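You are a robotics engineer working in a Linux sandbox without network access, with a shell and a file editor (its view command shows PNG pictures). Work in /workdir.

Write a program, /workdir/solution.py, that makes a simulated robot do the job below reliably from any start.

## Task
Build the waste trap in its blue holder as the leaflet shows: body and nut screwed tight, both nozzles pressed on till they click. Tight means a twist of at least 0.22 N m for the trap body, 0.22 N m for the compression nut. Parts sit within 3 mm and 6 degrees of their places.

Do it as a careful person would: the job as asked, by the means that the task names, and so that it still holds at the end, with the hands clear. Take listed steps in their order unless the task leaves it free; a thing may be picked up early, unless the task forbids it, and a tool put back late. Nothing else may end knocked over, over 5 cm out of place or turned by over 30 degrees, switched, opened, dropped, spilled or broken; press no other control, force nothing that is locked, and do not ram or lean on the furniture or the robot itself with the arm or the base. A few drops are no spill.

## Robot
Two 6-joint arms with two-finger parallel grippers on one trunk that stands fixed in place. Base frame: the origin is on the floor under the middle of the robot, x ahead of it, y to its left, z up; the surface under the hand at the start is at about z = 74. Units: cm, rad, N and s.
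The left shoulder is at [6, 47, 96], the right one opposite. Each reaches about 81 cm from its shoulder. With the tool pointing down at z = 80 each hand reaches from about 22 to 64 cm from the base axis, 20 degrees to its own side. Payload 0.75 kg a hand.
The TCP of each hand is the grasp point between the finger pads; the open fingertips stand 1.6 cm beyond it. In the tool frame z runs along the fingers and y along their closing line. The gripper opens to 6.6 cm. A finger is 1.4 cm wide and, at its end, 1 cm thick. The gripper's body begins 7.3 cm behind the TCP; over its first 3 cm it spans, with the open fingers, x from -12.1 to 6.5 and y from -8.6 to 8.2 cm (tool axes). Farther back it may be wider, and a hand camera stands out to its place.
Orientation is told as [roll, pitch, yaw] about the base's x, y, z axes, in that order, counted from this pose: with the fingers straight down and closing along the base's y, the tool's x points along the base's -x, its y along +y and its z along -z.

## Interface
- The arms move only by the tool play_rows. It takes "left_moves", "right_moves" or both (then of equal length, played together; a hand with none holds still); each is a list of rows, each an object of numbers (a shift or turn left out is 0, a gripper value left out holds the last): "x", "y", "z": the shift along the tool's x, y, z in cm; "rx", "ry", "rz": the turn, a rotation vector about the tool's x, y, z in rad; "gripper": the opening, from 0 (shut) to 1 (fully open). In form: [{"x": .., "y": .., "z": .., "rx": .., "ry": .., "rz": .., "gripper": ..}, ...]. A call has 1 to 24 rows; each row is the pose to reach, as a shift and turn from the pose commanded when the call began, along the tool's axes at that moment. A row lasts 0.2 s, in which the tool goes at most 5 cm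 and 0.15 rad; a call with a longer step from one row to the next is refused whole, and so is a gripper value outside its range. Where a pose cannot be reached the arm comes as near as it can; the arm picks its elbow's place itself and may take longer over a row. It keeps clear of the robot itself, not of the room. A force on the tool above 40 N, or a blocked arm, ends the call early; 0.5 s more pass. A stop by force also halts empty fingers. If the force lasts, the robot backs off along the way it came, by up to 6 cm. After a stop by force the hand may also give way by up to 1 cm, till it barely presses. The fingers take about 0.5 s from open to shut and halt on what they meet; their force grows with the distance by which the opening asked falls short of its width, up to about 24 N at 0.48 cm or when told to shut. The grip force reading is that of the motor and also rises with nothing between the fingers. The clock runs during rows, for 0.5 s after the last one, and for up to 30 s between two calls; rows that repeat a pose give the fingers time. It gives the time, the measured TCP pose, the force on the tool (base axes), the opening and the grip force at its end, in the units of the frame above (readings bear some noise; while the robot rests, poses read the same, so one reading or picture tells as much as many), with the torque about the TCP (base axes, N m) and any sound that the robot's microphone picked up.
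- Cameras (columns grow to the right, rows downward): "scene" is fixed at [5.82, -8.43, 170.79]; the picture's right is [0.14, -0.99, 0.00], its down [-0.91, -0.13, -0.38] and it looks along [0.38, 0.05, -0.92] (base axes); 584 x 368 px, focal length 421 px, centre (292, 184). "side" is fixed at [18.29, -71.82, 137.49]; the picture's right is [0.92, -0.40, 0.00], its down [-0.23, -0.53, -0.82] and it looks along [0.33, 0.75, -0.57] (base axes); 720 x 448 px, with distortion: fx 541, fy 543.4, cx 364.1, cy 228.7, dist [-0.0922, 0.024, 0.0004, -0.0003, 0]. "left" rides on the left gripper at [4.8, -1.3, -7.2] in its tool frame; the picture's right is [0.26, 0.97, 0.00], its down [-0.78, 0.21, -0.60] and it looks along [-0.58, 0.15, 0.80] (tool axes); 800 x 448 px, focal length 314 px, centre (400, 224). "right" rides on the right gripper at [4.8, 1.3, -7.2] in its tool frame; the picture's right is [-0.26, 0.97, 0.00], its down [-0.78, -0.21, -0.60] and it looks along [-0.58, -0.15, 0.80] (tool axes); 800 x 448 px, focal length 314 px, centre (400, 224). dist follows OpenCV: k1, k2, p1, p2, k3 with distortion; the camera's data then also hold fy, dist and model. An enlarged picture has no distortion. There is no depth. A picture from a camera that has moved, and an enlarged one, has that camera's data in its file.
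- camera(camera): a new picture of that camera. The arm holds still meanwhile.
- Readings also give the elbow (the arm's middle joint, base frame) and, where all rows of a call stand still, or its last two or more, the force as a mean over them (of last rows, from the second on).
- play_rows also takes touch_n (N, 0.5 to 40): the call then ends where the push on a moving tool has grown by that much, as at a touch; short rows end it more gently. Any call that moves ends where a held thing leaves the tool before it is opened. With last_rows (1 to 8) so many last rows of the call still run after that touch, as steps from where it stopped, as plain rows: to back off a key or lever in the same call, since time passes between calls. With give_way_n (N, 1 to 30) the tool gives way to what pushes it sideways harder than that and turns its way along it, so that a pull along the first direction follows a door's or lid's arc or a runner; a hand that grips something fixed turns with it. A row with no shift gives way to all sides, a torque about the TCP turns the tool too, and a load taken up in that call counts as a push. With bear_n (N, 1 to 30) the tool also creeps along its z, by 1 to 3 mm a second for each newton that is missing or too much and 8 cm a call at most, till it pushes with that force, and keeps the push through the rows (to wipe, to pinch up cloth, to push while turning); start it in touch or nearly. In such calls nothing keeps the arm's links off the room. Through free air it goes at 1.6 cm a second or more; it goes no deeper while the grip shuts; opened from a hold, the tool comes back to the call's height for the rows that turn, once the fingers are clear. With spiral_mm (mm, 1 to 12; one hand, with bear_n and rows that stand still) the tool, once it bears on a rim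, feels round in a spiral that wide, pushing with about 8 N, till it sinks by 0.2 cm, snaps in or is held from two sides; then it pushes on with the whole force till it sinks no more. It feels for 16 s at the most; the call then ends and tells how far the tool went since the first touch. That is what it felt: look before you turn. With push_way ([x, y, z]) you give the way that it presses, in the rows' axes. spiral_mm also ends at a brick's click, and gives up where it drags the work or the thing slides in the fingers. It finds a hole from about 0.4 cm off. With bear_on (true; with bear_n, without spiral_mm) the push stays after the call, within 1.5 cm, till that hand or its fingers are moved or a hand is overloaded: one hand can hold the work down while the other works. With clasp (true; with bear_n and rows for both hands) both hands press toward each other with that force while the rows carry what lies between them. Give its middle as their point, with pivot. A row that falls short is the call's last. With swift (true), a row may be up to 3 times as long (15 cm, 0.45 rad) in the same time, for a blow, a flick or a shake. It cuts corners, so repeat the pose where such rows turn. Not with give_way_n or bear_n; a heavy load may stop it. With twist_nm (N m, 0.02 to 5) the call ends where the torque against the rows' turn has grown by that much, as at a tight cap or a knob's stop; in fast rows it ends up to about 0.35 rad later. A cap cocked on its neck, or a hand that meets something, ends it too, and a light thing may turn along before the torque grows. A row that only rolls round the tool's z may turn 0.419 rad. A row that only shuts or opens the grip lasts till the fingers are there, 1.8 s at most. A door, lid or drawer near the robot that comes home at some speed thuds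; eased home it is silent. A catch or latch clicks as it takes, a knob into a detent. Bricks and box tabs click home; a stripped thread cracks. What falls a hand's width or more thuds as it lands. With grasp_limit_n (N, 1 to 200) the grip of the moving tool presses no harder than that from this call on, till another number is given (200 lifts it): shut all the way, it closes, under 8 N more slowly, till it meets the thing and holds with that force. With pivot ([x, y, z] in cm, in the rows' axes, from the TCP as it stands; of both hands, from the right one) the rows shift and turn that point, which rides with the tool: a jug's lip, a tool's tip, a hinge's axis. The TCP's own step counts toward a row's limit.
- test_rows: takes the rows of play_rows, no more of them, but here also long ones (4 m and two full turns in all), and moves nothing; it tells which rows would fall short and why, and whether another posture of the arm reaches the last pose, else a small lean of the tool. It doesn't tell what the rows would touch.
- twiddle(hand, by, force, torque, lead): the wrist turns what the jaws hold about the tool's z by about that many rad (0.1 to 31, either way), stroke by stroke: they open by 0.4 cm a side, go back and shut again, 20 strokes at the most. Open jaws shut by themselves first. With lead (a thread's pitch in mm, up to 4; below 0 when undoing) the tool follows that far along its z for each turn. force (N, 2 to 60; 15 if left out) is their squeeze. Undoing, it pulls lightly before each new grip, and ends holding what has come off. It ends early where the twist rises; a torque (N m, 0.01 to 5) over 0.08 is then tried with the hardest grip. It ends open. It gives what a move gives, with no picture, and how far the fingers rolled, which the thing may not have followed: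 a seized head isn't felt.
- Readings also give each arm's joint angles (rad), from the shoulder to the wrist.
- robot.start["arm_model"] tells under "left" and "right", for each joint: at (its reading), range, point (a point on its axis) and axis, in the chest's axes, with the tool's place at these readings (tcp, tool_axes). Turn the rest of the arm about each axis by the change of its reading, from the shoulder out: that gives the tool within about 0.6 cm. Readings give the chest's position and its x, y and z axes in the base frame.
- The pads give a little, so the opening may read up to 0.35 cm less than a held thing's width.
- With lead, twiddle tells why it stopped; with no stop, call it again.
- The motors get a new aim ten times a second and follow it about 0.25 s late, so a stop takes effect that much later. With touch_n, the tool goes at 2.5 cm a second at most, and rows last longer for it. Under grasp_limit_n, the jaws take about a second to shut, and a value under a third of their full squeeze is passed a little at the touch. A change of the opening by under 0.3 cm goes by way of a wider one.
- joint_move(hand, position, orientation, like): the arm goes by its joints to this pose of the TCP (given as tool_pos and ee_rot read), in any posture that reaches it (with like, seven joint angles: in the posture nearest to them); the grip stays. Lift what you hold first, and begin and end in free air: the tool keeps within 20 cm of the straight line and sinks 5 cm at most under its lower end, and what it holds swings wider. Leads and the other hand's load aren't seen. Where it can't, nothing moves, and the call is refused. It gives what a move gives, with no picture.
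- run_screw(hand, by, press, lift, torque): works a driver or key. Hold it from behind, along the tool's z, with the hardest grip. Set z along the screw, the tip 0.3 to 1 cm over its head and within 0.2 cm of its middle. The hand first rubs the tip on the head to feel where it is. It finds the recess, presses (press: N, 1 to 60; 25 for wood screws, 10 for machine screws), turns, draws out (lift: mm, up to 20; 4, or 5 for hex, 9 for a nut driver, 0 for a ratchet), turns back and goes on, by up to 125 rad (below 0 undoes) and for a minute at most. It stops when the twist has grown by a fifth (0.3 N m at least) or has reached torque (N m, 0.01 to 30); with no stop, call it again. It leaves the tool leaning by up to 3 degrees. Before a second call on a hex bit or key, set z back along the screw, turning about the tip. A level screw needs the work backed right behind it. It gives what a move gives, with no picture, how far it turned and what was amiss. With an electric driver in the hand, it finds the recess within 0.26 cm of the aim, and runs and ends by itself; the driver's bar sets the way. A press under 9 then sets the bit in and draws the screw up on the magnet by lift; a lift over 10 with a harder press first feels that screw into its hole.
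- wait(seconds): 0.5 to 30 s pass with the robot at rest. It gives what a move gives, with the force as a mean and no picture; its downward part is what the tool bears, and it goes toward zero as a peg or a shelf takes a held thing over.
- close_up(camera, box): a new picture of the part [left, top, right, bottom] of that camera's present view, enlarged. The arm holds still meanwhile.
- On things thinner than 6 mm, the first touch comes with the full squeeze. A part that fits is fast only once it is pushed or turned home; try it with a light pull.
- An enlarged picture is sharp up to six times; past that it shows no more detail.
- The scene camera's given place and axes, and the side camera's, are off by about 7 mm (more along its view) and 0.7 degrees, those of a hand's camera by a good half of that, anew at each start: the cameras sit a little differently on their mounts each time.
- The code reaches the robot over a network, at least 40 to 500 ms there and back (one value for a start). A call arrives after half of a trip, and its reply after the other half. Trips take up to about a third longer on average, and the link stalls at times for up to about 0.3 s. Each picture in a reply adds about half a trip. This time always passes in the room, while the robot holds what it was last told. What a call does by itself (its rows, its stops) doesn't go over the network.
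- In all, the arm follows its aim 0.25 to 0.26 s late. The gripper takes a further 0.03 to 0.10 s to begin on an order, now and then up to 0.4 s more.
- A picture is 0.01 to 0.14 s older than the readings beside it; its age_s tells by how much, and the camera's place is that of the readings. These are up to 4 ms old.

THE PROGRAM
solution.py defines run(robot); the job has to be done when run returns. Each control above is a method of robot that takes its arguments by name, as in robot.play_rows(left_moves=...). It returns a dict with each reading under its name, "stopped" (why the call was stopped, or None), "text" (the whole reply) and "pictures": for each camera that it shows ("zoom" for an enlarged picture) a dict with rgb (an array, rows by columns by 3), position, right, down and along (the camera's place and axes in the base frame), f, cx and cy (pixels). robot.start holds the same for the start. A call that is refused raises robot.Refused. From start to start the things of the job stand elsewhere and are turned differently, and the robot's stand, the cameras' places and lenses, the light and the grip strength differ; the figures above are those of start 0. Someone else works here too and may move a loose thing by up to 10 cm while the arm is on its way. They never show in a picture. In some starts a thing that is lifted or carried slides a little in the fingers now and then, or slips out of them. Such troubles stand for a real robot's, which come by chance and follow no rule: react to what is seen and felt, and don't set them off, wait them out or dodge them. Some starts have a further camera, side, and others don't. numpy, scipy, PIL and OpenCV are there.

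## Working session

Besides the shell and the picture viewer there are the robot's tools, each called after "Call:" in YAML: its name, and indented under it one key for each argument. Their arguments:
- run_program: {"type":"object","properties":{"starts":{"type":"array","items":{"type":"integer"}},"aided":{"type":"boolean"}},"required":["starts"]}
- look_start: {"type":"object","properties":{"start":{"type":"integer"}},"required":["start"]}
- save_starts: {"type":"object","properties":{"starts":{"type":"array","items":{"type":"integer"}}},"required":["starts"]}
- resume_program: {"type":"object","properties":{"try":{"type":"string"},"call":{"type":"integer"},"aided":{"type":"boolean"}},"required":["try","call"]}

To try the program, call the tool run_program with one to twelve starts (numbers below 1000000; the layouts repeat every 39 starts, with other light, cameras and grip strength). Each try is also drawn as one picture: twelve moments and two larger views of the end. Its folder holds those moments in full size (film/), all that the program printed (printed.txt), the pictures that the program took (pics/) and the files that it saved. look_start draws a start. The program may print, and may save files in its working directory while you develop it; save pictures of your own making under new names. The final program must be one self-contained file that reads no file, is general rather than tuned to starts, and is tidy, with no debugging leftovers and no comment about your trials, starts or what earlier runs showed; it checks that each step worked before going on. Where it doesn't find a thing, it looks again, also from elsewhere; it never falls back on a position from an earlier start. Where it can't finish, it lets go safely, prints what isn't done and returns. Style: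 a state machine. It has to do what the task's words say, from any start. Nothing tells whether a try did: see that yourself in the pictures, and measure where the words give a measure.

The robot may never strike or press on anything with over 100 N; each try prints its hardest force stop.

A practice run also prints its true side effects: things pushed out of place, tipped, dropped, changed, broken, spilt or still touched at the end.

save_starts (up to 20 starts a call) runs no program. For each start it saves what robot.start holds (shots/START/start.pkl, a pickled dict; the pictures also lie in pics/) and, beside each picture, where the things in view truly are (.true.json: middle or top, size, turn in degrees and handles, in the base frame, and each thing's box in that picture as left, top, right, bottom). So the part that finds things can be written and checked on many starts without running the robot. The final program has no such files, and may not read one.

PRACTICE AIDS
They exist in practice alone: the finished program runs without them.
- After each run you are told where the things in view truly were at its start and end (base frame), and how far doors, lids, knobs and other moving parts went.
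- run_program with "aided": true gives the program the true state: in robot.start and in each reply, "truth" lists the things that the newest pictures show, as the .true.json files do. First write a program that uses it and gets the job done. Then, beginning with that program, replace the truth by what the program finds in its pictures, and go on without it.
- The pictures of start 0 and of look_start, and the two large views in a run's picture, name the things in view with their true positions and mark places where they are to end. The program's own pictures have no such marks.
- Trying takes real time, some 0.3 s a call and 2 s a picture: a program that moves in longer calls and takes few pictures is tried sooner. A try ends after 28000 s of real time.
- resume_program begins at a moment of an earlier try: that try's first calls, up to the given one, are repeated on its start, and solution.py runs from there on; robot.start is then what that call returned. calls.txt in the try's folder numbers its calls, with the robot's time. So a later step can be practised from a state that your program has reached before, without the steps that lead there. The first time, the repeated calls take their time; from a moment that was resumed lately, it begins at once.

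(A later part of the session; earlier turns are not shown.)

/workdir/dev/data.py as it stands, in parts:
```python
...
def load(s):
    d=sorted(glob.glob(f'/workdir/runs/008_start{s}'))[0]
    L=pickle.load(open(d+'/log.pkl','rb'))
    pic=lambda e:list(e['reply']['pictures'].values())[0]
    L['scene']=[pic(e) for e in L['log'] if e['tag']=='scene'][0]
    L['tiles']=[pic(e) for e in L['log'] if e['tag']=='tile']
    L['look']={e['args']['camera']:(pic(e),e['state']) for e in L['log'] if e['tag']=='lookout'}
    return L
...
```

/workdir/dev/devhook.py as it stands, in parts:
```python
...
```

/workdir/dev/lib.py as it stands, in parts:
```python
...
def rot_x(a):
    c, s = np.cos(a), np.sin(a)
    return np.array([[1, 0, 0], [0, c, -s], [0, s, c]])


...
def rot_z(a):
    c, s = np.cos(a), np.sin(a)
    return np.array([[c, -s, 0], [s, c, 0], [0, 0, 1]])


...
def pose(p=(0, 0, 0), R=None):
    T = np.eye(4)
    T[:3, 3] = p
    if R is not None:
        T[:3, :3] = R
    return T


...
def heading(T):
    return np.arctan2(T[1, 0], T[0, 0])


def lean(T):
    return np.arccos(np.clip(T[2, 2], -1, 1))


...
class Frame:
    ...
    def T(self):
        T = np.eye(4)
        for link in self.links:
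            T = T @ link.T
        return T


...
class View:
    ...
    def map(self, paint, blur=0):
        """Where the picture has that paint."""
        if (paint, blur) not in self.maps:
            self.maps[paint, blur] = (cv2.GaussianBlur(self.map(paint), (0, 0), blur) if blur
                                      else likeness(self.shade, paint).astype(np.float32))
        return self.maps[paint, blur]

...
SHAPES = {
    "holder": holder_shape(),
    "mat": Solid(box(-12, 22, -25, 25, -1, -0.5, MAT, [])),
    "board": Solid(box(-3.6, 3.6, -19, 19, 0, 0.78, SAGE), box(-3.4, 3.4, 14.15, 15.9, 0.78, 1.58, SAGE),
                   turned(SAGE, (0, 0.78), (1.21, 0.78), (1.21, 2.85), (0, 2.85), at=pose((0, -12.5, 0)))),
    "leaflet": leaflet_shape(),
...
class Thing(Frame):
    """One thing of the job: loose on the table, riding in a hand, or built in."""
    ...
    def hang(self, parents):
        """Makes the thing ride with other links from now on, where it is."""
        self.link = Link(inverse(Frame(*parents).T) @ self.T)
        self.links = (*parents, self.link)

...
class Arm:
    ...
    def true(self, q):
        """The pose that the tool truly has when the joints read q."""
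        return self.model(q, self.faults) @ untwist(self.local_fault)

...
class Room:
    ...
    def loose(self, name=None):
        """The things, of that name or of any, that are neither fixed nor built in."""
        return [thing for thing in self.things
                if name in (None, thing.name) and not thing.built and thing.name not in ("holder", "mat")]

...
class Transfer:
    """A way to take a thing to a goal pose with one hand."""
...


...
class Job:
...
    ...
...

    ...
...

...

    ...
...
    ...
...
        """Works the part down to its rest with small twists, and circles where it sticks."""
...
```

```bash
    room = np.min([piece.distance(carry(inverse(thing.T), points + UP)) for thing in others if thing.name != "mat"
                   for piece in thing.solid.pieces], axis=0)
    room = np.minimum(room - radius, points[:, 0] - holder.T[0, 3] + 13 - radius)
    reach = np.linalg.norm((points - shoulder)[:, :2], axis=1)
    costs, spots = 0.2 * np.maximum(4 - room, 0) + 0.04 * np.maximum(np.abs(reach - 44) - 6, 0), []
    for k in np.argsort(costs):
        if room[k] > 0.8 and len(spots) < 6 and all(np.linalg.norm(points[k] - point) > 8 for _, point in spots):
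            spots.append((costs[k], points[k]))
    return spots


def resting(name, point, R):
    """The pose of a part that rests on the table in the attitude R, with its middle over a point."""
    return dropped(name, pose(point - R @ (SHAPES[name].middle * UP), R))


def standing_goals(thing, holder, others, shoulder):
    """Places to stand a thing on. One that is fetched lying may be left a little askew to right itself."""
    radius = np.linalg.norm(thing.solid.corners[:, :2], axis=1).max()
    tilts = [(0.0, np.eye(3))]
    if lean(thing.T) > 0.64 and thing.name != "pipe":
        tilts += [(2 * tilt, swing(thing.T[2, :3] * [1, 1, 0] * tilt + UP, UP)) for tilt in (0.12, 0.25)]
    return [(cost + extra, resting(thing.name, point, rot_z(turn) @ R))
            for cost, point in free_spots(holder, radius, others, shoulder) for extra, R in tilts for turn in TURNS]


def lying_goals(arms, thing, holder, others, shoulder):
    """Places to lay a fallen thing on, each at the cost of standing it up from there."""
    goals = []
    for (cost, point), turn in itertools.product(free_spots(holder, thing.solid.radius, others, shoulder)[:2], TURNS[::3]):
        poses = [resting(thing.name, point, rot_z(turn) @ rot_x(np.pi / 2) @ rot_z(np.pi / 2 - yaw)) for yaw in sides(thing)]
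        laid = Thing(thing.name, poses[0])
        onward = best_transfer(laid, all_picks(arms, laid, others), standing_goals(laid, holder, others, shoulder), others)
        if onward.arm:
            goals += [(cost - 0.5 * onward.score, T) for T in poses]
    return goals


'''
open('p9_plan.py','w').write(s)
E
cat > pa_job.py <<'E'
# ---------------------------------------------------------------- the job

class Step:
    """A part's place on its base, by the heights of its foot there.

    It meets the first rim at entry, the hand takes it down to rest, and it ends at seat."""

    def __init__(self, name, base, entry, rest, seat=None, aside=0.0, push=0.6, fastening=None):
        self.name, self.base, self.aside, self.push, self.fastening = name, base, aside, push, fastening
        self.entry, self.rest, self.seat = entry, rest, rest if seat is None else seat


STEPS = (
    Step("bottom", "holder", 2.82, 1.2, push=1.0),
    Step("catcher", "bottom", 5.6, 2.1),
    Step("seal", "bottom", 5.6, 4.0),
    Step("body", "bottom", 5.6, 5.28, 4.5, fastening="thread"),
    Step("cone", "body", 7.8, 7.6, 7.35),
    Step("nut", "body", 8.25, 7.5, 6.35, fastening="thread"),
    Step("pipe", "body", 8.55, 2.5, push=1.0),
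    Step("valve", "pipe", 9.5, 8.0, aside=4.8),
    Step("valve", "pipe", 9.5, 8.0, aside=-4.8),
    Step("nozzle", "pipe", 10.8, 8.5, aside=4.8, fastening="click"),
    Step("nozzle", "pipe", 10.8, 8.5, aside=-4.8, fastening="click"),
    Step("washer", "pipe", 11.5, 11.1, 10.77),
)
YAWS = {"bottom": TURNS[::4], "pipe": TURNS[6::12]}
THREAD = 0.31
TIGHT = 0.38
SEEN = 0.2


class Job:
    """The state machine. Each state does its piece of work, checks it, and returns the next state."""

    def __init__(self, robot):
        self.robot = robot
        self.arms = [Arm(robot, side) for side in ("left", "right")]
        self.room = Room(robot, self.arms)
        self.steps, self.setbacks, self.detours, self.fastened = list(STEPS), 0, 0, False
        self.way = self.part = self.arm = None

    def run(self, state):
        while state is not None:
            try:
                state = state()
            except (Trouble, self.robot.Refused) as trouble:
                print(f"Setback: {trouble}")
                self.setbacks += 1
                state = self.recover if self.setbacks < 8 else self.give_up

    # -------- where things are

    @property
    def step(self):
        return self.steps[0]

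    @property
    def base(self):
        return self.room.named(self.step.base)[0]

    def place(self, height, yaw):
        """The pose of the present step's part with its foot at that height on its base."""
        return self.base.T @ pose((self.step.aside, 0, height), rot_z(yaw - heading(self.base.T)))

    def seating(self):
        """The part's pose, counted from the base's foot on the axis of its seat."""
        return pose((-self.step.aside, 0, 0)) @ inverse(self.base.T) @ self.part.T

    def height(self):
        return self.seating()[2, 3]

    def aim(self, height, turn=0.0, aside=(0, 0)):
        """The tool pose that holds the part over its seat, with its foot at that height on its base."""
        return shifted(self.place(height, heading(self.way.goal) + turn), (*aside, 0)) @ inverse(self.part.link.T)

    def nearest_arm(self, point):
        return min(self.arms, key=lambda arm: np.linalg.norm(point - arm.linkage.shoulder))

    # -------- pieces of work that several states share

    def travel(self, arm, T=None):
        """Takes a hand to a pose, or home, clear of everything. The other hand goes home first."""
        for mover in sorted(self.arms, key=lambda other: other is arm):
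            q = mover.joints(T) if mover is arm and T is not None else mover.home
            if q is None or not mover.linkage.allows(q):
                raise Trouble("a place is out of reach")
            if np.abs(q - mover.q).max() > (0.1 if q is mover.home else 0.0):
                stops = route(mover, q, self.room.without(mover.held))
                if stops is None:
                    raise Trouble("there is no clear way")
                for stop in stops:
                    mover.sweep(stop)

    def sight(self, *doubt):
        """Looks at the resting part. Where it isn't, forgets it and searches the picture for it."""
        part, room = self.part, self.room
        part.doubt(*doubt)
        view = room.look(self.arm, part)
        if room.pin(view, part) > SEEN:
            return True
        room.things.remove(part)
        room.search(view, part.name, part.middle[:2] + np.array([[-13], [13]]))
        return False

    def feel(self, *loosened):
        """Looks how the part sits in the fingers."""
        self.part.loosen(self.arm.tool.T @ pose(PINCH), [0.15, 0.05, 0.15, 0.01, 0.04, 0.04])
        if self.room.pin(self.room.look(self.arm, self.part, *loosened), self.part) < 0.15:
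            raise Trouble(f"the {self.part.name} doesn't show between the fingers")

    def grip(self, width):
        """Shuts the fingers on the part, which centres and squares it between the pads."""
        arm, part = self.arm, self.part
        arm.stay(0.0)
        if abs(arm.opening + 0.1 - width) > 0.35:
            raise Trouble(f"the fingers haven't got the {part.name} as they should")
        part.hang([arm.tool])
        arm.held, arm.held_width, part.built = part, width, False
        axis = part.link.T[:3, 2]
        middle = carry(part.link.T, UP * carry(inverse(part.link.T), PINCH))
        square = swing(axis, axis * [1, 0, 1])
        part.link.T = pose(middle * [1, 0, 1] - square @ middle, square) @ part.link.T

    def let_go(self, parents=()):
        """Takes the push off and opens the fingers a little."""
        arm = self.arm
        arm.play([arm.q], touching=True)
        self.part.hang(parents)
        arm.held = None
        arm.stay(min(arm.held_width + 0.8, OPEN))

    def over_tips(self, T):
        """How far the part's top stands above the fingertips at the tool pose T."""
        return carry(self.part.T, self.part.solid.corners)[:, 2].max() - carry(T, 1.6 * UP)[2]

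    def withdraw(self):
        arm = self.arm
        arm.move(shifted(arm.tool.T, (self.over_tips(arm.tool.T) + 2.5) * away(arm.tool.T)), 0.7)
        arm.stay(OPEN)

    # -------- the states

    def survey(self):
        """Finds the things with the scene camera, and ties both hands to them."""
        room = self.room
        for arm in self.arms:
            arm.sweep(arm.home)
        view = room.overview()
        if view is None:
            raise Trouble("the holder doesn't show")
        room.revise(view)
        for arm in self.arms:
            arm.sweep(arm.joints(self.lookout(arm, np.sign(arm.linkage.shoulder[1]) * 24 - room.holder.T[1, 3] / 2)))
        room.calibrate(view)
        return self.choose

    def lookout(self, arm, aside):
        point = self.room.holder.T[:3, 3] + (-12, aside, 28)
        return pose(point, hand_axes(arm.linkage.bearing(point), 0.33))

    def search(self):
        """Looks over the bench anew; for a part that is still missing, also with the hands' cameras."""
        room = self.room
        self.travel(self.arms[0])
        room.revise(room.overview())
        for aside in (20, 4, -4, -20):
            if not room.loose(self.step.name):
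                arm = self.arms[aside < 0]
                self.travel(arm, self.lookout(arm, aside))
                room.search(room.look(arm), self.step.name)
        if not room.loose(self.step.name):
            raise Trouble(f"the {self.step.name} is nowhere to be seen")
        return self.choose

    def choose(self):
        """Plans the next part's way: to its seat, or first to a spot from which that is easier."""
        if not self.steps:
            return self.finish
        room, step = self.room, self.step
        if not room.loose(step.name):
            return self.search
        if step.name == "bottom":
            self.study(room.loose(step.name)[0])
        goals = [(0.0, self.place(step.rest, heading(room.holder.T) + yaw)) for yaw in YAWS.get(step.name, TURNS)]
        shoulder = self.nearest_arm(goals[0][1][:3, 3]).linkage.shoulder
        self.way = max((plan(self.arms, thing, goals, room, shoulder, self.detours) for thing in room.loose(step.name)),
                       key=lambda way: way.score)
        if self.way.arm is None:
            raise Trouble(f"there is no way to grip the {step.name}")
        self.part, self.arm = self.way.thing, self.way.arm
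        return self.fetch

    def study(self, bottom):
        """Finds from the side how the hexagon under the trap bottom is turned."""
        room, arm = self.room, self.nearest_arm(bottom.middle)
        for turn in (0, 0.5, -0.5, 1.0, -1.0):
            R = hand_axes(arm.linkage.bearing(bottom.middle) + turn, 0.55)
            T = pose(bottom.middle - 10 * R[:, 2], R)
            if lean(bottom.T) < 0.3 and ease(arm, shifted(T, -2 * UP), OPEN, room.things, 4 * UP) > -0.8:
                self.travel(arm, T)
                bottom.doubt(0.5, 0.05, 0.02, 0.01)
                view = room.look(arm, bottom)
                bottom.link.T = bottom.link.T @ pose(R=rot_z(hexagon_turn(view, bottom, room.in_sight())))
                return

    def fetch(self):
        """Comes down on the part, looking twice on the way, and lifts it."""
        arm, part, hold = self.arm, self.part, self.way.hold
        others, back = self.room.without(part), away(part.T @ hold.T)
        planned, turn = pick_ease(arm, part, hold, others), 0.02 if part.name == "bottom" else 0.1
        self.travel(arm, shifted(part.T @ hold.T, 5 * back))
        if not self.sight(0.5, 0.05, 0.05, turn) or pick_ease(arm, part, hold, others) < planned - 0.7:
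            return self.rethink()
        arm.move(shifted(part.T @ hold.T, (self.over_tips(part.T @ hold.T) + 1) * back), 1.0, opening=hold.wide)
        if not self.sight(0.2, 0.03, 0.03, turn / 2):
            return self.rethink()
        arm.move(part.T @ hold.T, 0.5)
        arm.settle(part.T @ hold.T, PINCH, 0.12, 0.12, 4)
        self.grip(hold.width)
        arm.move(shifted(arm.tool.T, 1.5 * UP + 2.5 * back), 0.8)
        self.feel()
        return self.set_down if self.way.detour else self.hover

    def rethink(self):
        self.setbacks += 0.5
        return self.choose if self.setbacks < 8 else self.give_up

    def set_down(self):
        """Puts the part on a free spot of the table."""
        arm, part = self.arm, self.part
        self.detours += 1
        self.travel(arm, shifted(self.way.goal, 3 * UP) @ inverse(part.link.T))
        self.feel()
        for _ in range(4):
            arm.move(shifted(self.way.goal, -0.3 * UP) @ inverse(part.link.T), 0.4, touching=True)
            if part.T[2, 3] < self.way.goal[2, 3] + 0.12:
                break
        self.let_go()
        self.withdraw()
        if lean(part.T) < 0.5:
            part.link.T = resting(part.name, carry(part.T, part.solid.middle * UP), rot_z(heading(part.T)))
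        self.sight(0.3, 0.05, 0.03, 0.1)
        return self.choose

    def hover(self):
        """Brings the part over its seat, and measures both in one picture."""
        arm, bottom = self.arm, self.room.named("bottom")[0]
        self.travel(arm, self.aim(self.step.entry + 3.0))
        for height in (1.0, 0.6):
            loosened = [thing for thing in (bottom, self.base) if thing.built]
            for thing in loosened:
                thing.doubt(*((0.1, 0.01, 0.006) if thing is bottom else (0.03, 0.01, 0.004)), 0.04)
            self.feel(*loosened)
            arm.move(self.aim(self.step.entry + height), 0.6)
        arm.settle(self.aim(self.step.entry + 0.6), self.part.link.T[:3, 3], 0.06, 0.3, 3)
        return self.insert

    def insert(self):
        """Works the part down to its rest with small twists, and circles where it sticks."""
        arm, step, stalls = self.arm, self.step, 0
        arm.clicked = False
        while self.height() > step.rest + 0.12 and stalls < 5:
            before = self.height()
            low = max(min(before, step.entry + 0.2) - step.push * (1 + 0.15 * stalls), step.rest - 0.4)
            turn, radius = min(0.05 + 0.08 * stalls, 0.25), 0.08 * max(stalls - 1, 0)
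            arm.play([arm.joints(self.aim(before + (low - before) * min(phase / np.pi, 1), turn * np.sin(phase),
                                          radius * np.array([np.cos(phase), np.sin(phase)])))
                      for phase in np.arange(1, 13) * np.pi / 6], touching=True)
            stalls = stalls + 1 if self.height() > before - 0.15 else 0
        if stalls == 5:
            self.feel()
            if self.height() > step.entry - 0.25:
                arm.move(shifted(arm.tool.T, 2 * UP), 0.6)
                self.setbacks += 1
                return self.hover if self.setbacks < 8 else self.give_up
        return self.press if step.fastening == "click" else self.release

    def press(self):
        arm = self.arm
        for depth in (0.5, 1.0, 1.5, 2.0, 2.5):
            if not arm.clicked:
                arm.move(self.aim(self.height() - depth), 0.2, touching=True)
        self.fastened = arm.clicked
        return self.release

    def release(self):
        self.let_go(self.base.links)
        self.withdraw()
        return self.check

    def check(self):
        """Looks whether the part sits as it should."""
        step, part = self.step, self.part
        part.link.T = pose((step.aside, 0, part.link.T[2, 3]), rot_z(heading(part.link.T)))
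        part.doubt(0.1, 0.3, 0.02, 0.1)
        if self.room.pin(self.room.look(self.arm, part), part) < SEEN:
            self.room.things.remove(part)
            raise Trouble(f"the {part.name} isn't at its place")
        part.built = True
        if step.fastening == "thread" and not self.fastened:
            return self.screw
        self.steps.pop(0)
        self.setbacks, self.detours, self.fastened = 0, 0, False
        return self.choose

    def coaxial(self, roll, rise=0.0):
        """The tool pose that grips the part along its axis with the last joint at that angle."""
        T = self.part.T @ pose(UP * (GRIPS[self.part.name][1] + 1.6 + rise), DOWN)
        if (q := self.arm.joints(T)) is None:
            raise Trouble("the thread is out of reach")
        return self.arm.true(np.r_[q[:5], roll])

    def wind(self, angle, rate):
        """Turns the last joint clockwise and follows the thread down. Tells whether the twist rose."""
        arm, count = self.arm, int(abs(angle) / rate) + 1
        change = arm.joints(shifted(arm.tool.T, -UP * THREAD * angle / (2 * np.pi))) - arm.q
        change[5] = -arm.linkage.sense * angle
        commands = [arm.q + arm.lead + change * k / count for k in range(1, count + 1)]
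        return not arm.command(commands, twist_nm=0.12) or arm.torque > 0.2

    def tighten(self):
        """Adds torque in small steps, and tells whether it has come up to tight."""
        arm = self.arm
        for _ in range(8):
            if arm.torque < TIGHT:
                arm.command([arm.q + arm.lead - arm.linkage.sense * 0.018 * np.eye(6)[5]] * 2)
        return arm.torque >= TIGHT

    def screw(self):
        """Turns the part down its thread stroke by stroke, slowly near the end, till it is tight."""
        step, part = self.step, self.part
        arm = self.arm = self.nearest_arm(part.middle)
        sense = -arm.linkage.sense
        self.travel(arm, self.coaxial(-2.6 * sense, self.over_tips(self.coaxial(0)) + 0.7))
        for _ in range(8):
            part.doubt(0.05, 0.15, 0.01, 0.2)
            self.room.look(arm, part)
            left = (self.height() - step.seat) / THREAD * 2 * np.pi
            arm.settle(self.coaxial(-2.6 * sense), (0, 0, 0), 0.1, 0.2, 4)
            self.grip(GRIPS[part.name][0])
            arm.move(shifted(arm.tool.T, -0.3 * UP), touching=True)
            while (free := 2.8 - sense * arm.q[5]) > 0.3:
                fast = left > 2.0
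                before = sense * arm.q[5]
                risen = self.wind(min(free, left - 1.5, 4.5), 0.2) if fast else self.wind(min(free, 0.8), 0.035)
                if risen and self.tighten():
                    self.fastened = True
                    return self.release
                left -= sense * arm.q[5] - before
            self.let_go(self.base.links)
            arm.stay(OPEN)
            part.link.T, part.built = pose(UP * part.link.T[2, 3], rot_z(heading(part.link.T))), True
            arm.sweep(np.r_[arm.q[:5], -2.6 * sense])
        raise Trouble(f"the {part.name} doesn't get tight")

    def recover(self):
        """Frees the hand after a setback."""
        arm, room = self.arm, self.room
        if arm is None:
            return self.survey
        if arm.held and arm.opening < 0.5 * arm.held_width:
            room.things.remove(arm.held)
            arm.held = None
        if arm.held:
            arm.move(shifted(arm.tool.T, 3 * UP), 0.8)
            hold, others = self.way.hold, room.without(arm.held)
            goals = standing_goals(arm.held, room.holder, others, arm.linkage.shoulder)
            self.way = best_transfer(arm.held, [(0.0, arm, hold)], goals, others)
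            return self.set_down if self.way.arm else self.give_up
        arm.stay(min(arm.opening + 1.5, OPEN))
        arm.move(shifted(arm.tool.T, 4 * away(arm.tool.T)), 0.8)
        arm.stay(OPEN)
        return self.search

    def finish(self):
        self.travel(self.arms[0])
        print("The trap is built.")

    def give_up(self):
        print("Not done:", ", ".join(step.name for step in self.steps))


def run(robot):
    job = Job(robot)
    job.run(job.survey)
E
cat >> p9_plan.py <<'E'
def plan(arms, thing, goals, room, shoulder, detours):
    """The best transfer of a thing to one of the goals, or as a detour to a spot that is handy for a shoulder."""
    others = room.without(thing)
    picks = all_picks(arms, thing, others)
    way = best_transfer(thing, picks, goals, others)
    if way.score < -1.2 and detours < 4:
        floor = way.score + (0.8 + 1.5 * detours * (lean(thing.T) < 0.3)) * (way.arm is not None)
        detour = best_transfer(thing, picks, standing_goals(thing, room.holder, others, shoulder), others, floor)
        if way.arm is None and detour.arm is None and lean(thing.T) > 0.64:
            detour = best_transfer(thing, picks, lying_goals(arms, thing, room.holder, others, shoulder), others, -6.0)
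        if detour.arm:
            detour.detour, detour.score = True, detour.score - 0.8
            return detour
    return way if way.arm else Transfer(-np.inf)


E
python3 - <<'E'
s=open('/workdir/dev/p9_plan.py').read()
s=s.replace("        self.score, self.thing, self.arm, self.hold, self.goal = score, thing, arm, hold, goal\n","        self.score, self.thing, self.arm, self.hold, self.goal = score, thing, arm, hold, goal\n        self.detour = False\n")
open('/workdir/dev/p9_plan.py','w').write(s)
E
cat > mk.sh <<'E'
#!/bin/bash
# mk.sh final | mk.sh [checkpoint]
cd /workdir/dev; cat p[0-9a-z]_*.py > lib.py
if [ "$1" = final ]; then cp lib.py ../solution.py; else cat lib.py devhook.py > ../solution.py; [ -n "$1" ] && echo "RESUME='$1'" >> ../solution.py; fi
python3 -c "import ast;ast.parse(open('/workdir/solution.py').read())"
E
cat > devhook.py <<'E'


# ================================================================ DEV ONLY
import pickle, time, os, sys, traceback
NAME={'trap bottom':'bottom','crumb catcher':'catcher','large seal':'seal','cone washer':'cone','inlet pipe':'pipe','check valve':'valve','inlet washer':'washer','trap body':'body','compression nut':'nut','hose nozzle':'nozzle','parts board':'board'}
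np.set_printoptions(precision=2,suppress=True,linewidth=200)
JOB=[None]
class Proxy:
    def __init__(s,robot): s.robot=robot; s.n=0; s.start=robot.start; s.Refused=robot.Refused; s.truth=robot.start.get('truth'); s.t=0
    def __getstate__(s): return dict(n=s.n,start=dict(s.start,pictures={k:dict(p,rgb=np.zeros(p['rgb'].shape[:2]+(0,))) for k,p in s.start['pictures'].items()}),truth=None,t=s.t)
    def __getattr__(s,k):
        if k.startswith('__') or k=='robot': raise AttributeError(k)
        def call(**kw):
            r=getattr(s.robot,k)(**kw); s.n+=1; s.t=r.get('time',s.t)
            if r.get('truth'): s.truth=r['truth']
            if k not in('camera','close_up'):
                lines=[l for l in r['text'].split('\n') if not l.startswith(('left','right','chest','time','stopped','stops so far'))]
                if lines or r['stopped']: log(f'   ! [{s.n}] {(r["stopped"] or "").split("; the commanded")[0]} | '+' '.join(lines)[:300])
            return r
        return call
def log(*a):
    with open('log.txt','a') as f: __builtins__['print'](*a,file=f) if isinstance(__builtins__,dict) else __builtins__.print(*a,file=f)
def print(*a): log('>>',*a); sys.stdout.write(' '.join(map(str,a))+'\n')
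def draw(view,room,tag,spacing=5.0):
    im=np.clip(view.rgb[:,:,::-1],0,255).astype(np.uint8).copy()
    for t in room:
        o=Outline(view,t,room,spacing)
        for p in o.pixels:
            q=p.round().astype(int); im[q[1],q[0]]=(0,255,255) if hasattr(t,'name') else (255,0,255)
    cv2.imwrite(f'v_{tag}.jpg',im,[cv2.IMWRITE_JPEG_QUALITY,90])
def tw(x): return f'{x[:3]} {np.degrees(x[3:]).round(1)}'
def wrapped(cls,name):
    def deco(f):
        old=getattr(cls,name); g=lambda self,*a,**k: f(old,self,*a,**k); g.__name__=name; setattr(cls,name,g)
    return deco
@wrapped(Room,'look')
def _(old,self,arm,*a):
    f0,l0=arm.faults.copy(),arm.local_fault.copy(); before={t:t.link.T for t in self.things}
    view=old(self,arm,*a); d=twist(inverse(arm.model(arm.q,f0)@untwist(l0))@arm.tool.T)
    draw(view,self.in_sight(),f'{self.robot.n:03d}')
    mv={t:twist(inverse(before[t])@t.link.T) for t in self.things}
    log(f'  . look {self.robot.n} {arm.side[0]} {tw(d)}', ' '.join(f'{t.name}{tw(m)}' for t,m in mv.items() if np.linalg.norm(m[:3])>.12 or np.linalg.norm(m[3:5])>.02))
    return view
@wrapped(Room,'pin')
def _(old,self,view,t):
    T=t.T; a=agreement(view,t,self.in_sight()); m=old(self,view,t)
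    if m!=a: draw(view,self.in_sight(),f'{self.robot.n:03d}')
    log(f'  {"." if m==a and m>.3 else "?"} pin {t.name} {a:.2f}'+(f' -> {m:.2f} moved {t.T[:3,3]-T[:3,3]} lean {np.degrees(lean(T)):.0f}->{np.degrees(lean(t.T)):.0f}' if m!=a else ''))
    return m
@wrapped(Room,'search')
def _(old,self,view,name,*a):
    t=old(self,view,name,*a)
    if t is None or JOB[0].arm is not None or lean(t.T)>.2: log(f'  search {name}:',t and f'{t.middle} lean {np.degrees(lean(t.T)):.0f}')
    return t
@wrapped(Room,'revise')
def _(old,self,view):
    old(self,view); draw(view,self.things,f'{self.robot.n:03d}',4)
def where():
    j=JOB[0]; T=j.seating(); a=j.arm
    return f'{T[:3,3]} lean {np.degrees(lean(T)):.1f} yaw {np.degrees(heading(j.part.T)):.0f} F {a.force.round()} op {a.opening}'
def truth():
    j=JOB[0]
    if j.robot.truth: log('  . truth',' '.join(f"{NAME[u['name']]} {np.round(np.array(u['centre'][:2])-j.room.holder.T[:2,3],1)} {u['foot_top_z'][0]} t{u['tilt']} y{u['yaw']:.0f};" for u in j.robot.truth if u['name'] in NAME and np.linalg.norm(u['centre'][:2]-j.room.holder.T[:2,3])<6 and u['centre'][2]>76))
@wrapped(Arm,'play')
def _(old,self,path,*a,**k):
    r=old(self,path,*a,**k)
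    if k.get('touching') and len(path)>1 and JOB[0].steps: log('  . touch',where())
    return r
@wrapped(Job,'grip')
def _(old,self,w):
    miss=self.arm.miss(self.part.T@self.way.hold.T,PINCH)
    try: old(self,w)
    finally: log(f'  . grip {self.arm.opening} of {w}',miss)
@wrapped(Job,'wind')
def _(old,self,angle,rate):
    q=self.arm.q[5]; r=old(self,angle,rate); log(f'  . wind {angle:.2f} got {abs(self.arm.q[5]-q):.2f} M {self.arm.torque:.2f}',where()); return r
@wrapped(Job,'tighten')
def _(old,self):
    q=self.arm.q[5]; r=old(self); log(f'  tighten {r} by {abs(self.arm.q[5]-q):.3f} M {self.arm.torque:.2f}',where()); return r
def state(name):
    @wrapped(Job,name)
    def _(old,self):
        log(f'{name} [{self.robot.n}] t={self.robot.t:.0f}', self.step.name if self.steps else '')
        if name in('choose','screw') and self.setbacks==0: save(self,name)
        t0=time.process_time(); step=self.steps and self.step; r=old(self)
        if name=='choose' and r==self.fetch:
            w=self.way; log(f'  plan {w.arm.side} score {w.score:.2f} pitch {np.degrees(np.arccos(-w.hold.T[2,2])):.0f} detour {w.detour} from {w.thing.middle} lean {np.degrees(lean(w.thing.T)):.0f} to {w.goal[:3,3]} cpu {time.process_time()-t0:.1f}')
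        if name=='check':
            T=self.part.link.T; log(f'  seated {step.name} {T[:3,3]-[step.aside,0,0]} lean {np.degrees(lean(T)):.1f} yaw {np.degrees(heading(self.part.T)):.0f} (seat {step.seat})'); truth()
        if name in('hover','insert','press'): log('  . after',where())
        return r
for _n in 'survey search choose fetch set_down hover insert press release check screw recover finish give_up'.split(): state(_n)
class Saver(pickle.Pickler):
    def persistent_id(s,o):
        if isinstance(o,type) and globals().get(o.__name__) is o and o.__module__==__name__: return ('g',o.__name__)
        if isinstance(o,Solid):
            for k,v in list(SHAPES.items())+list(FINGERS.items()):
                if v is o: return ('s',k)
        if isinstance(o,Step):
            for k,v in enumerate(STEPS):
                if v is o: return ('t',k)
        if isinstance(o,View): return ('n',0)
class Loader(pickle.Unpickler):
    def persistent_load(s,p): return {'g':lambda k:globals()[k],'s':lambda k:{**SHAPES,**FINGERS}[k],'t':lambda k:STEPS[k],'n':lambda k:None}[p[0]](p[1])
def save(job,tag):
    for a in job.arms: a.reply={k:v for k,v in a.reply.items() if k!='pictures'}
    with open(f'ck_{job.robot.n:03d}_{tag}.pkl','wb') as f: Saver(f).dump(job)
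def run(robot):
    try:
        if RESUME:
            job=Loader(open(RESUME,'rb')).load(); job.robot.robot=robot; job.robot.Refused=robot.Refused; first=RESUME.rsplit('_',1)[1][:-4]
        else: job,first=Job(Proxy(robot)),'survey'
        JOB[0]=job; job.run(getattr(job,first))
    except Exception: log(traceback.format_exc())
RESUME=None
E
mkdir -p old; mv q1.py e*.py old/; bash mk.sh; wc -l ../solution.py
```

```text
1938 ../solution.py
```

```bash
cd /workdir/dev; cat > plantest.py <<'E'
import sys,json,glob,pickle,time; sys.path.insert(0,'/workdir/dev')
from lib import *
np.set_printoptions(precision=1,suppress=True,linewidth=200)
NAME={'trap bottom':'bottom','crumb catcher':'catcher','large seal':'seal','cone washer':'cone','inlet pipe':'pipe','check valve':'valve','inlet washer':'washer','trap body':'body','compression nut':'nut','hose nozzle':'nozzle'}
class R: pass
def make(s):
    d={}
    for f in sorted(glob.glob(f'/workdir/shots/{s}/pics/*.true.json')):
        for u in json.load(open(f))['things']:
            if not any(np.allclose(u['centre'],v['centre']) for v in d.get(u['name'],[])): d.setdefault(u['name'],[]).append(u)
    hub=min(d['white jet'],key=lambda t:t['centre'][1])['centre']; H=np.array([hub[0]+7.8,hub[1]-33.4,74])
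    r=R(); r.start=pickle.load(open(f'/workdir/shots/{s}/start.pkl','rb')); job=Job(r); room=job.room
    room.holder=Thing('holder',pose(H)); room.things=[room.holder,Thing('mat',np.eye(4),[room.holder.link])]
    seal=d['large seal'][0]; Rb=rot_z(np.radians(seal['yaw']+90))
    room.things+=[Thing('board',pose(np.r_[seal['centre'][:2],74]-Rb@[0,15,0],Rb)),Thing('leaflet',pose(H+[27,0,0]))]
    for n,k in NAME.items():
        for u in d.get(n,[]):
            Rr=rot_z(np.radians(u['yaw']))
            if u['tilt']>45: Rr=Rr@rot_x(np.radians(u['tilt']))
            room.things.append(Thing(k,pose(np.array(u['centre'])-Rr@SHAPES[k].middle,Rr)))
    return job
def through(job):
    out=''
    while job.steps:
        if not job.room.loose(job.step.name): job.room.things.append(Thing(job.step.name,pose(job.room.holder.T[:3,3]+[-9,15,0]))); out+='(unseen)'
        job.study=lambda b:None; t0=time.time()
        try: job.choose()
        except Trouble as e: out+=f' !!{job.step.name} NO PLAN'; job.part=job.room.loose(job.step.name)[0]; job.way=Transfer(0,goal=job.place(job.step.seat,np.pi/2))
        else:
            w=job.way; out+=f" {job.step.name[:3]}{'>' if w.detour else ''}{w.arm.side[0]}{np.degrees(np.arccos(-w.hold.T[2,2])):.0f}"+(f'({w.score:.1f})' if w.score<-1 else '')+(f'[{time.time()-t0:.0f}s]' if time.time()-t0>6 else '')
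        p=job.part
        if job.way.detour: p.link.T=job.way.goal if lean(job.way.goal)>.5 else resting(p.name,job.way.goal[:3,3],np.eye(3)); job.detours+=1; continue
        p.link.T=job.place(job.step.seat,-np.pi/2 if p.name=='body' else heading(job.way.goal)); p.hang(job.base.links); p.built=True; job.steps.pop(0); job.detours=0
    return out
if __name__=='__main__':
    for s in map(int,sys.argv[1:]): print(s,through(make(s)),flush=True)
E
(python3 plantest.py 0 1 2 3 4 5 6 7 8 9 10 11 12 > /tmp/a.txt 2>&1 & python3 plantest.py 13 14 15 16 17 18 19 20 21 22 23 24 > /tmp/b.txt 2>&1; wait); cat /tmp/a.txt /tmp/b.txt
```

```text
0  botr11 catl11 seal20 bodl20 conl20 nutr6 pip>r77(-3.8)[12s] pipl54(-1.0) valr20(-1.2)[50s] val>r135(-4.3)[36s] valr72(-2.3) nozr11 nozl29 wasr6
1  botl11 catl6 seal6 bodl0 conl20(-2.2) nutr6 pipr20 valr20(-1.0) valr29(-1.2) nozr20 nozr6 wasl6
2  botr29 catl29 seal29 bodr29 !!cone NO PLAN nutr0 pipr0 valr0(-1.0) vall40(-1.6) nozr6 nozr6 wasr6
3  botr11 catr20 seal29 bodr29 conr40(-1.8) nutr0 pipr6 vall20(-1.1) valr29(-2.8) nozr6 nozr6 wasr6
4  botl11 catr6 seal6 bodl0 conl29(-1.8) nutl0 pipr11 valr11 val>r29(-4.3) vall11 nozr6 nozl11 wasl6
5  botl11 catl6 seal6 bodl0 !!cone NO PLAN nutr6 pipr6 valr11 valr20(-1.1) nozr6 nozl11 wasr11
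6  botl11 catl6 seal6 bodl0 conl29(-1.7) nutr20 pipr40 valr11(-1.0) vall29(-1.3) nozr11 nozl20 wasl6
7  botl11 catl6 seal6 bodl0 conl20(-1.6) nutl11 pip>r29(-2.2) pipl20 val>r29(-1.4) vall29(-1.4) val>r29(-1.5) vall29(-1.4) nozl6 nozr29 was>r40(-1.9) wasl11(-1.0)
8  botl11 catl11 seal20 bodl20 conl20(-1.7) nutr11 pipr20 valr11 val>r40(-1.6) vall11 nozr6 nozl20 wasr11
9  botl11 catl6 seal6 bodl0 conr29(-1.1) nutl11 pipr29 valr11(-1.0) vall29(-1.3) nozl11 nozl29 !!washer NO PLAN
10  botl11 catl6 seal6 bodl0 conl20(-1.6) nutl0 pipr40 valr11(-1.0) val>l40(-1.6) vall11 nozr20 noz>r6(-1.2) nozl6 wasr29(-1.1)
11  botl11 catl11 seal20(-2.9) bodl20 conl20(-1.4) nutr20 pipr37(-1.0) valr11(-1.0) val>r11(-1.3) valr11 nozr11 nozr6 wasr6
12  botl11 catl6 seal6 bodl0 conl40(-3.3) nutl6 pipr29 vall20(-1.1) valr11(-1.0) nozl20 !!nozzle NO PLAN !!washer NO PLAN
13  botl11 catl6 seal6 bodl0 conl20 nutl0 pipr29 vall11 vall20(-1.1) nozl11 noz>r11(-1.2) nozl6 wasl11
14  botr40 catl6 seal11 bodl0 conr40(-3.8) nutl29 pipl29 vall11 val>l11(-1.4) vall11 nozl6 nozr29 wasl6
15  botl11 catl6 seal6 bodl0 conl6 nutr6 !!pipe NO PLAN valr20(-1.0) valr11 nozr20 nozr6 wasl11(-1.1)
16  botl11 catl6 seal20 bodl6 conr40(-1.4) nutr29 pipr29 vall11 valr11 nozl20 nozl20 wasl11
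17  botl11 catl11 seal20 bodl20 conl20 nutr0 pipl40(-1.0) valr11 valr11(-1.0) nozr6 nozr29(-1.5) wasl20
18  botl11 catl6 seal6 bodl0 conl6 nutr40 pipr20 valr11 val>r11(-1.4) vall11(-1.3) nozr6 nozl11 wasl6
19  botr11 catl6 seal20 bodl6 conr11 nutr11 pipr11 valr11 vall11 nozr6 nozl40 wasr40(-2.0)
20  botr11 catl20 seal20 bodr0 conr40(-1.4) nutr29 pipr60(-1.1) valr11 vall40(-2.0) nozr6 nozr6 wasr20(-1.2)
21  botr11 catl11 seal20 bodl20 conr20 nutr0 pipr20 valr11 val>r29(-1.1) vall11 nozr6 nozr20 !!washer NO PLAN
22  botl11 catl6 seal6 bodl0 conl29(-1.4) nutr29 pipl6 vall11 vall20(-1.1) nozl6 nozl20 wasr29(-1.1)
23  botl11 catl6 seal6 bodl0 conl20(-1.9) nutl6 !!pipe NO PLAN vall11 vall11 nozl11 nozr20 wasl6
24  botl11 catl6 seal6 bodl11 conr20(-1.6) nutr0 pipr0 vall29(-1.2) !!valve NO PLAN nozr6 nozl11 wasr11
```

Call:
run_program:
  starts: [13,18]
  aided: true

```text
start 13: the program ran to its end; ended at 411 s after 198 calls; force stops 0; side effects: none; picture: runs/022_start13/film.png
truly, at the start (base frame, cm): trap bottom middle [44.9, 37.8, 76.8], turned -85.0 degrees; crumb catcher middle [32.3, 23.8, 76.5], turned 101.0 degrees; large seal middle [53.5, 26.0, 75.8], turned -90.0 degrees; cone washer middle [59.7, 15.4, 74.4], turned 74.0 degrees; inlet pipe middle [50.0, -5.7, 80.5], turned -80.0 degrees; check valve middle [43.4, -6.9, 75.4], turned -103.0 degrees; check valve middle [29.3, -8.0, 75.4], turned -145.0 degrees; inlet washer middle [42.3, 23.0, 74.6], turned 124.0 degrees; trap body middle [32.6, 36.5, 77.9], turned 72.0 degrees; compression nut middle [28.7, -0.1, 75.1], turned -145.0 degrees; hose nozzle middle [41.3, 0.3, 76.2], turned 104.0 degrees; hose nozzle middle [37.0, -5.3, 76.2], turned -75.0 degrees; bearing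 washer middle [43.0, 45.8, 75.7], turned -90.0 degrees; hub nut middle [35.0, 45.0, 74.9], turned -90.0 degrees; washer rest middle [43.0, 50.0, 74.7], turned -90.0 degrees; white jet middle [28.7, 44.4, 74.6], turned -90.0 degrees
truly, at the end (base frame, cm): trap bottom middle [44.9, 37.8, 76.8], turned -85.0 degrees; crumb catcher middle [32.3, 23.8, 76.5], turned 101.0 degrees; large seal middle [53.5, 26.0, 75.8], turned -90.0 degrees; cone washer middle [59.7, 15.4, 74.4], turned 74.0 degrees; inlet pipe middle [50.0, -5.7, 80.5], turned -80.0 degrees; check valve middle [43.4, -6.9, 75.4], turned -103.0 degrees; check valve middle [29.3, -8.0, 75.4], turned -145.0 degrees; inlet washer middle [42.3, 23.0, 74.6], turned 124.0 degrees; trap body middle [32.6, 36.5, 77.9], turned 72.0 degrees; compression nut middle [28.7, -0.1, 75.1], turned -145.0 degrees; hose nozzle middle [41.3, 0.3, 76.2], turned 104.0 degrees; hose nozzle middle [37.0, -5.3, 76.2], turned -75.0 degrees; bearing washer middle [43.0, 45.8, 75.7], turned -90.0 degrees; hub nut middle [35.0, 45.0, 74.9], turned -90.0 degrees; washer rest middle [43.0, 50.0, 74.7], turned -90.0 degrees; white jet middle [28.7, 44.4, 74.6], turned -90.0 degrees
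Not done: bottom, catcher, seal, body, cone, nut, pipe, valve, valve, nozzle, nozzle, washer

start 18: the program ran to its end; ended at 1288 s after 544 calls; force stops 0; side effects: none; picture: runs/022_start18/film.png
truly, at the start (base frame, cm): trap bottom middle [30.4, 28.3, 76.8], turned 131.0 degrees; crumb catcher middle [40.1, 30.7, 76.5], turned -155.0 degrees; large seal middle [53.5, 21.0, 75.8], turned -90.0 degrees; cone washer middle [30.2, -8.0, 74.4], turned -29.0 degrees; inlet pipe middle [45.9, -3.8, 79.7], turned -112.0 degrees; check valve middle [34.6, -15.8, 75.4], turned -118.0 degrees; check valve middle [46.6, -18.6, 75.4], turned 67.0 degrees; inlet washer middle [33.9, 18.9, 74.6], turned -156.0 degrees; trap body middle [49.9, 31.5, 77.9], turned 146.0 degrees; compression nut middle [28.8, 3.5, 75.1], turned -10.0 degrees; hose nozzle middle [45.7, 7.0, 76.2], turned 47.0 degrees; hose nozzle middle [37.9, -10.4, 76.2], turned -118.0 degrees; parts board middle [53.5, 6.0, 75.5], turned -90.0 degrees; cloth rail middle [34.9, -32.7, 74.7], turned -90.0 degrees; hub nut middle [35.0, 40.0, 74.9], turned -90.0 degrees; white jet middle [28.7, 39.4, 74.6], turned -90.0 degrees
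truly, at the end (base frame, cm): trap bottom middle [36.5, 6.1, 78.0], turned -150.0 degrees; crumb catcher middle [36.6, 6.1, 79.8], turned 175.0 degrees; large seal middle [36.5, 6.1, 79.5], turned -123.0 degrees; cone washer middle [36.6, 6.1, 87.5], turned -16.0 degrees; inlet pipe middle [36.6, 6.1, 89.5], turned -84.0 degrees; check valve middle [36.1, 10.9, 93.1], turned -99.0 degrees; check valve middle [37.1, 1.4, 93.1], turned 107.0 degrees; inlet washer middle [36.6, 6.1, 95.1], turned -77.0 degrees; trap body middle [36.8, 4.5, 83.6], turned -82.0 degrees; compression nut middle [36.5, 6.1, 87.3], turned -136.0 degrees; hose nozzle middle [36.1, 10.8, 94.5], turned -23.0 degrees; hose nozzle middle [37.0, 1.3, 94.5], turned -105.0 degrees; orange jet middle [28.7, 48.8, 74.8], turned -90.0 degrees; white jet middle [28.7, 44.1, 74.6], turned -90.0 degrees; white jet middle [28.7, 39.4, 74.6], turned -90.0 degrees; orange jet middle [28.7, 53.5, 74.8], turned -90.0 degrees
Setback: the fingers haven't got the nut as they should
Setback: the fingers haven't got the nut as they should
Setback: the fingers haven't got the nut as they should
The trap is built.
```

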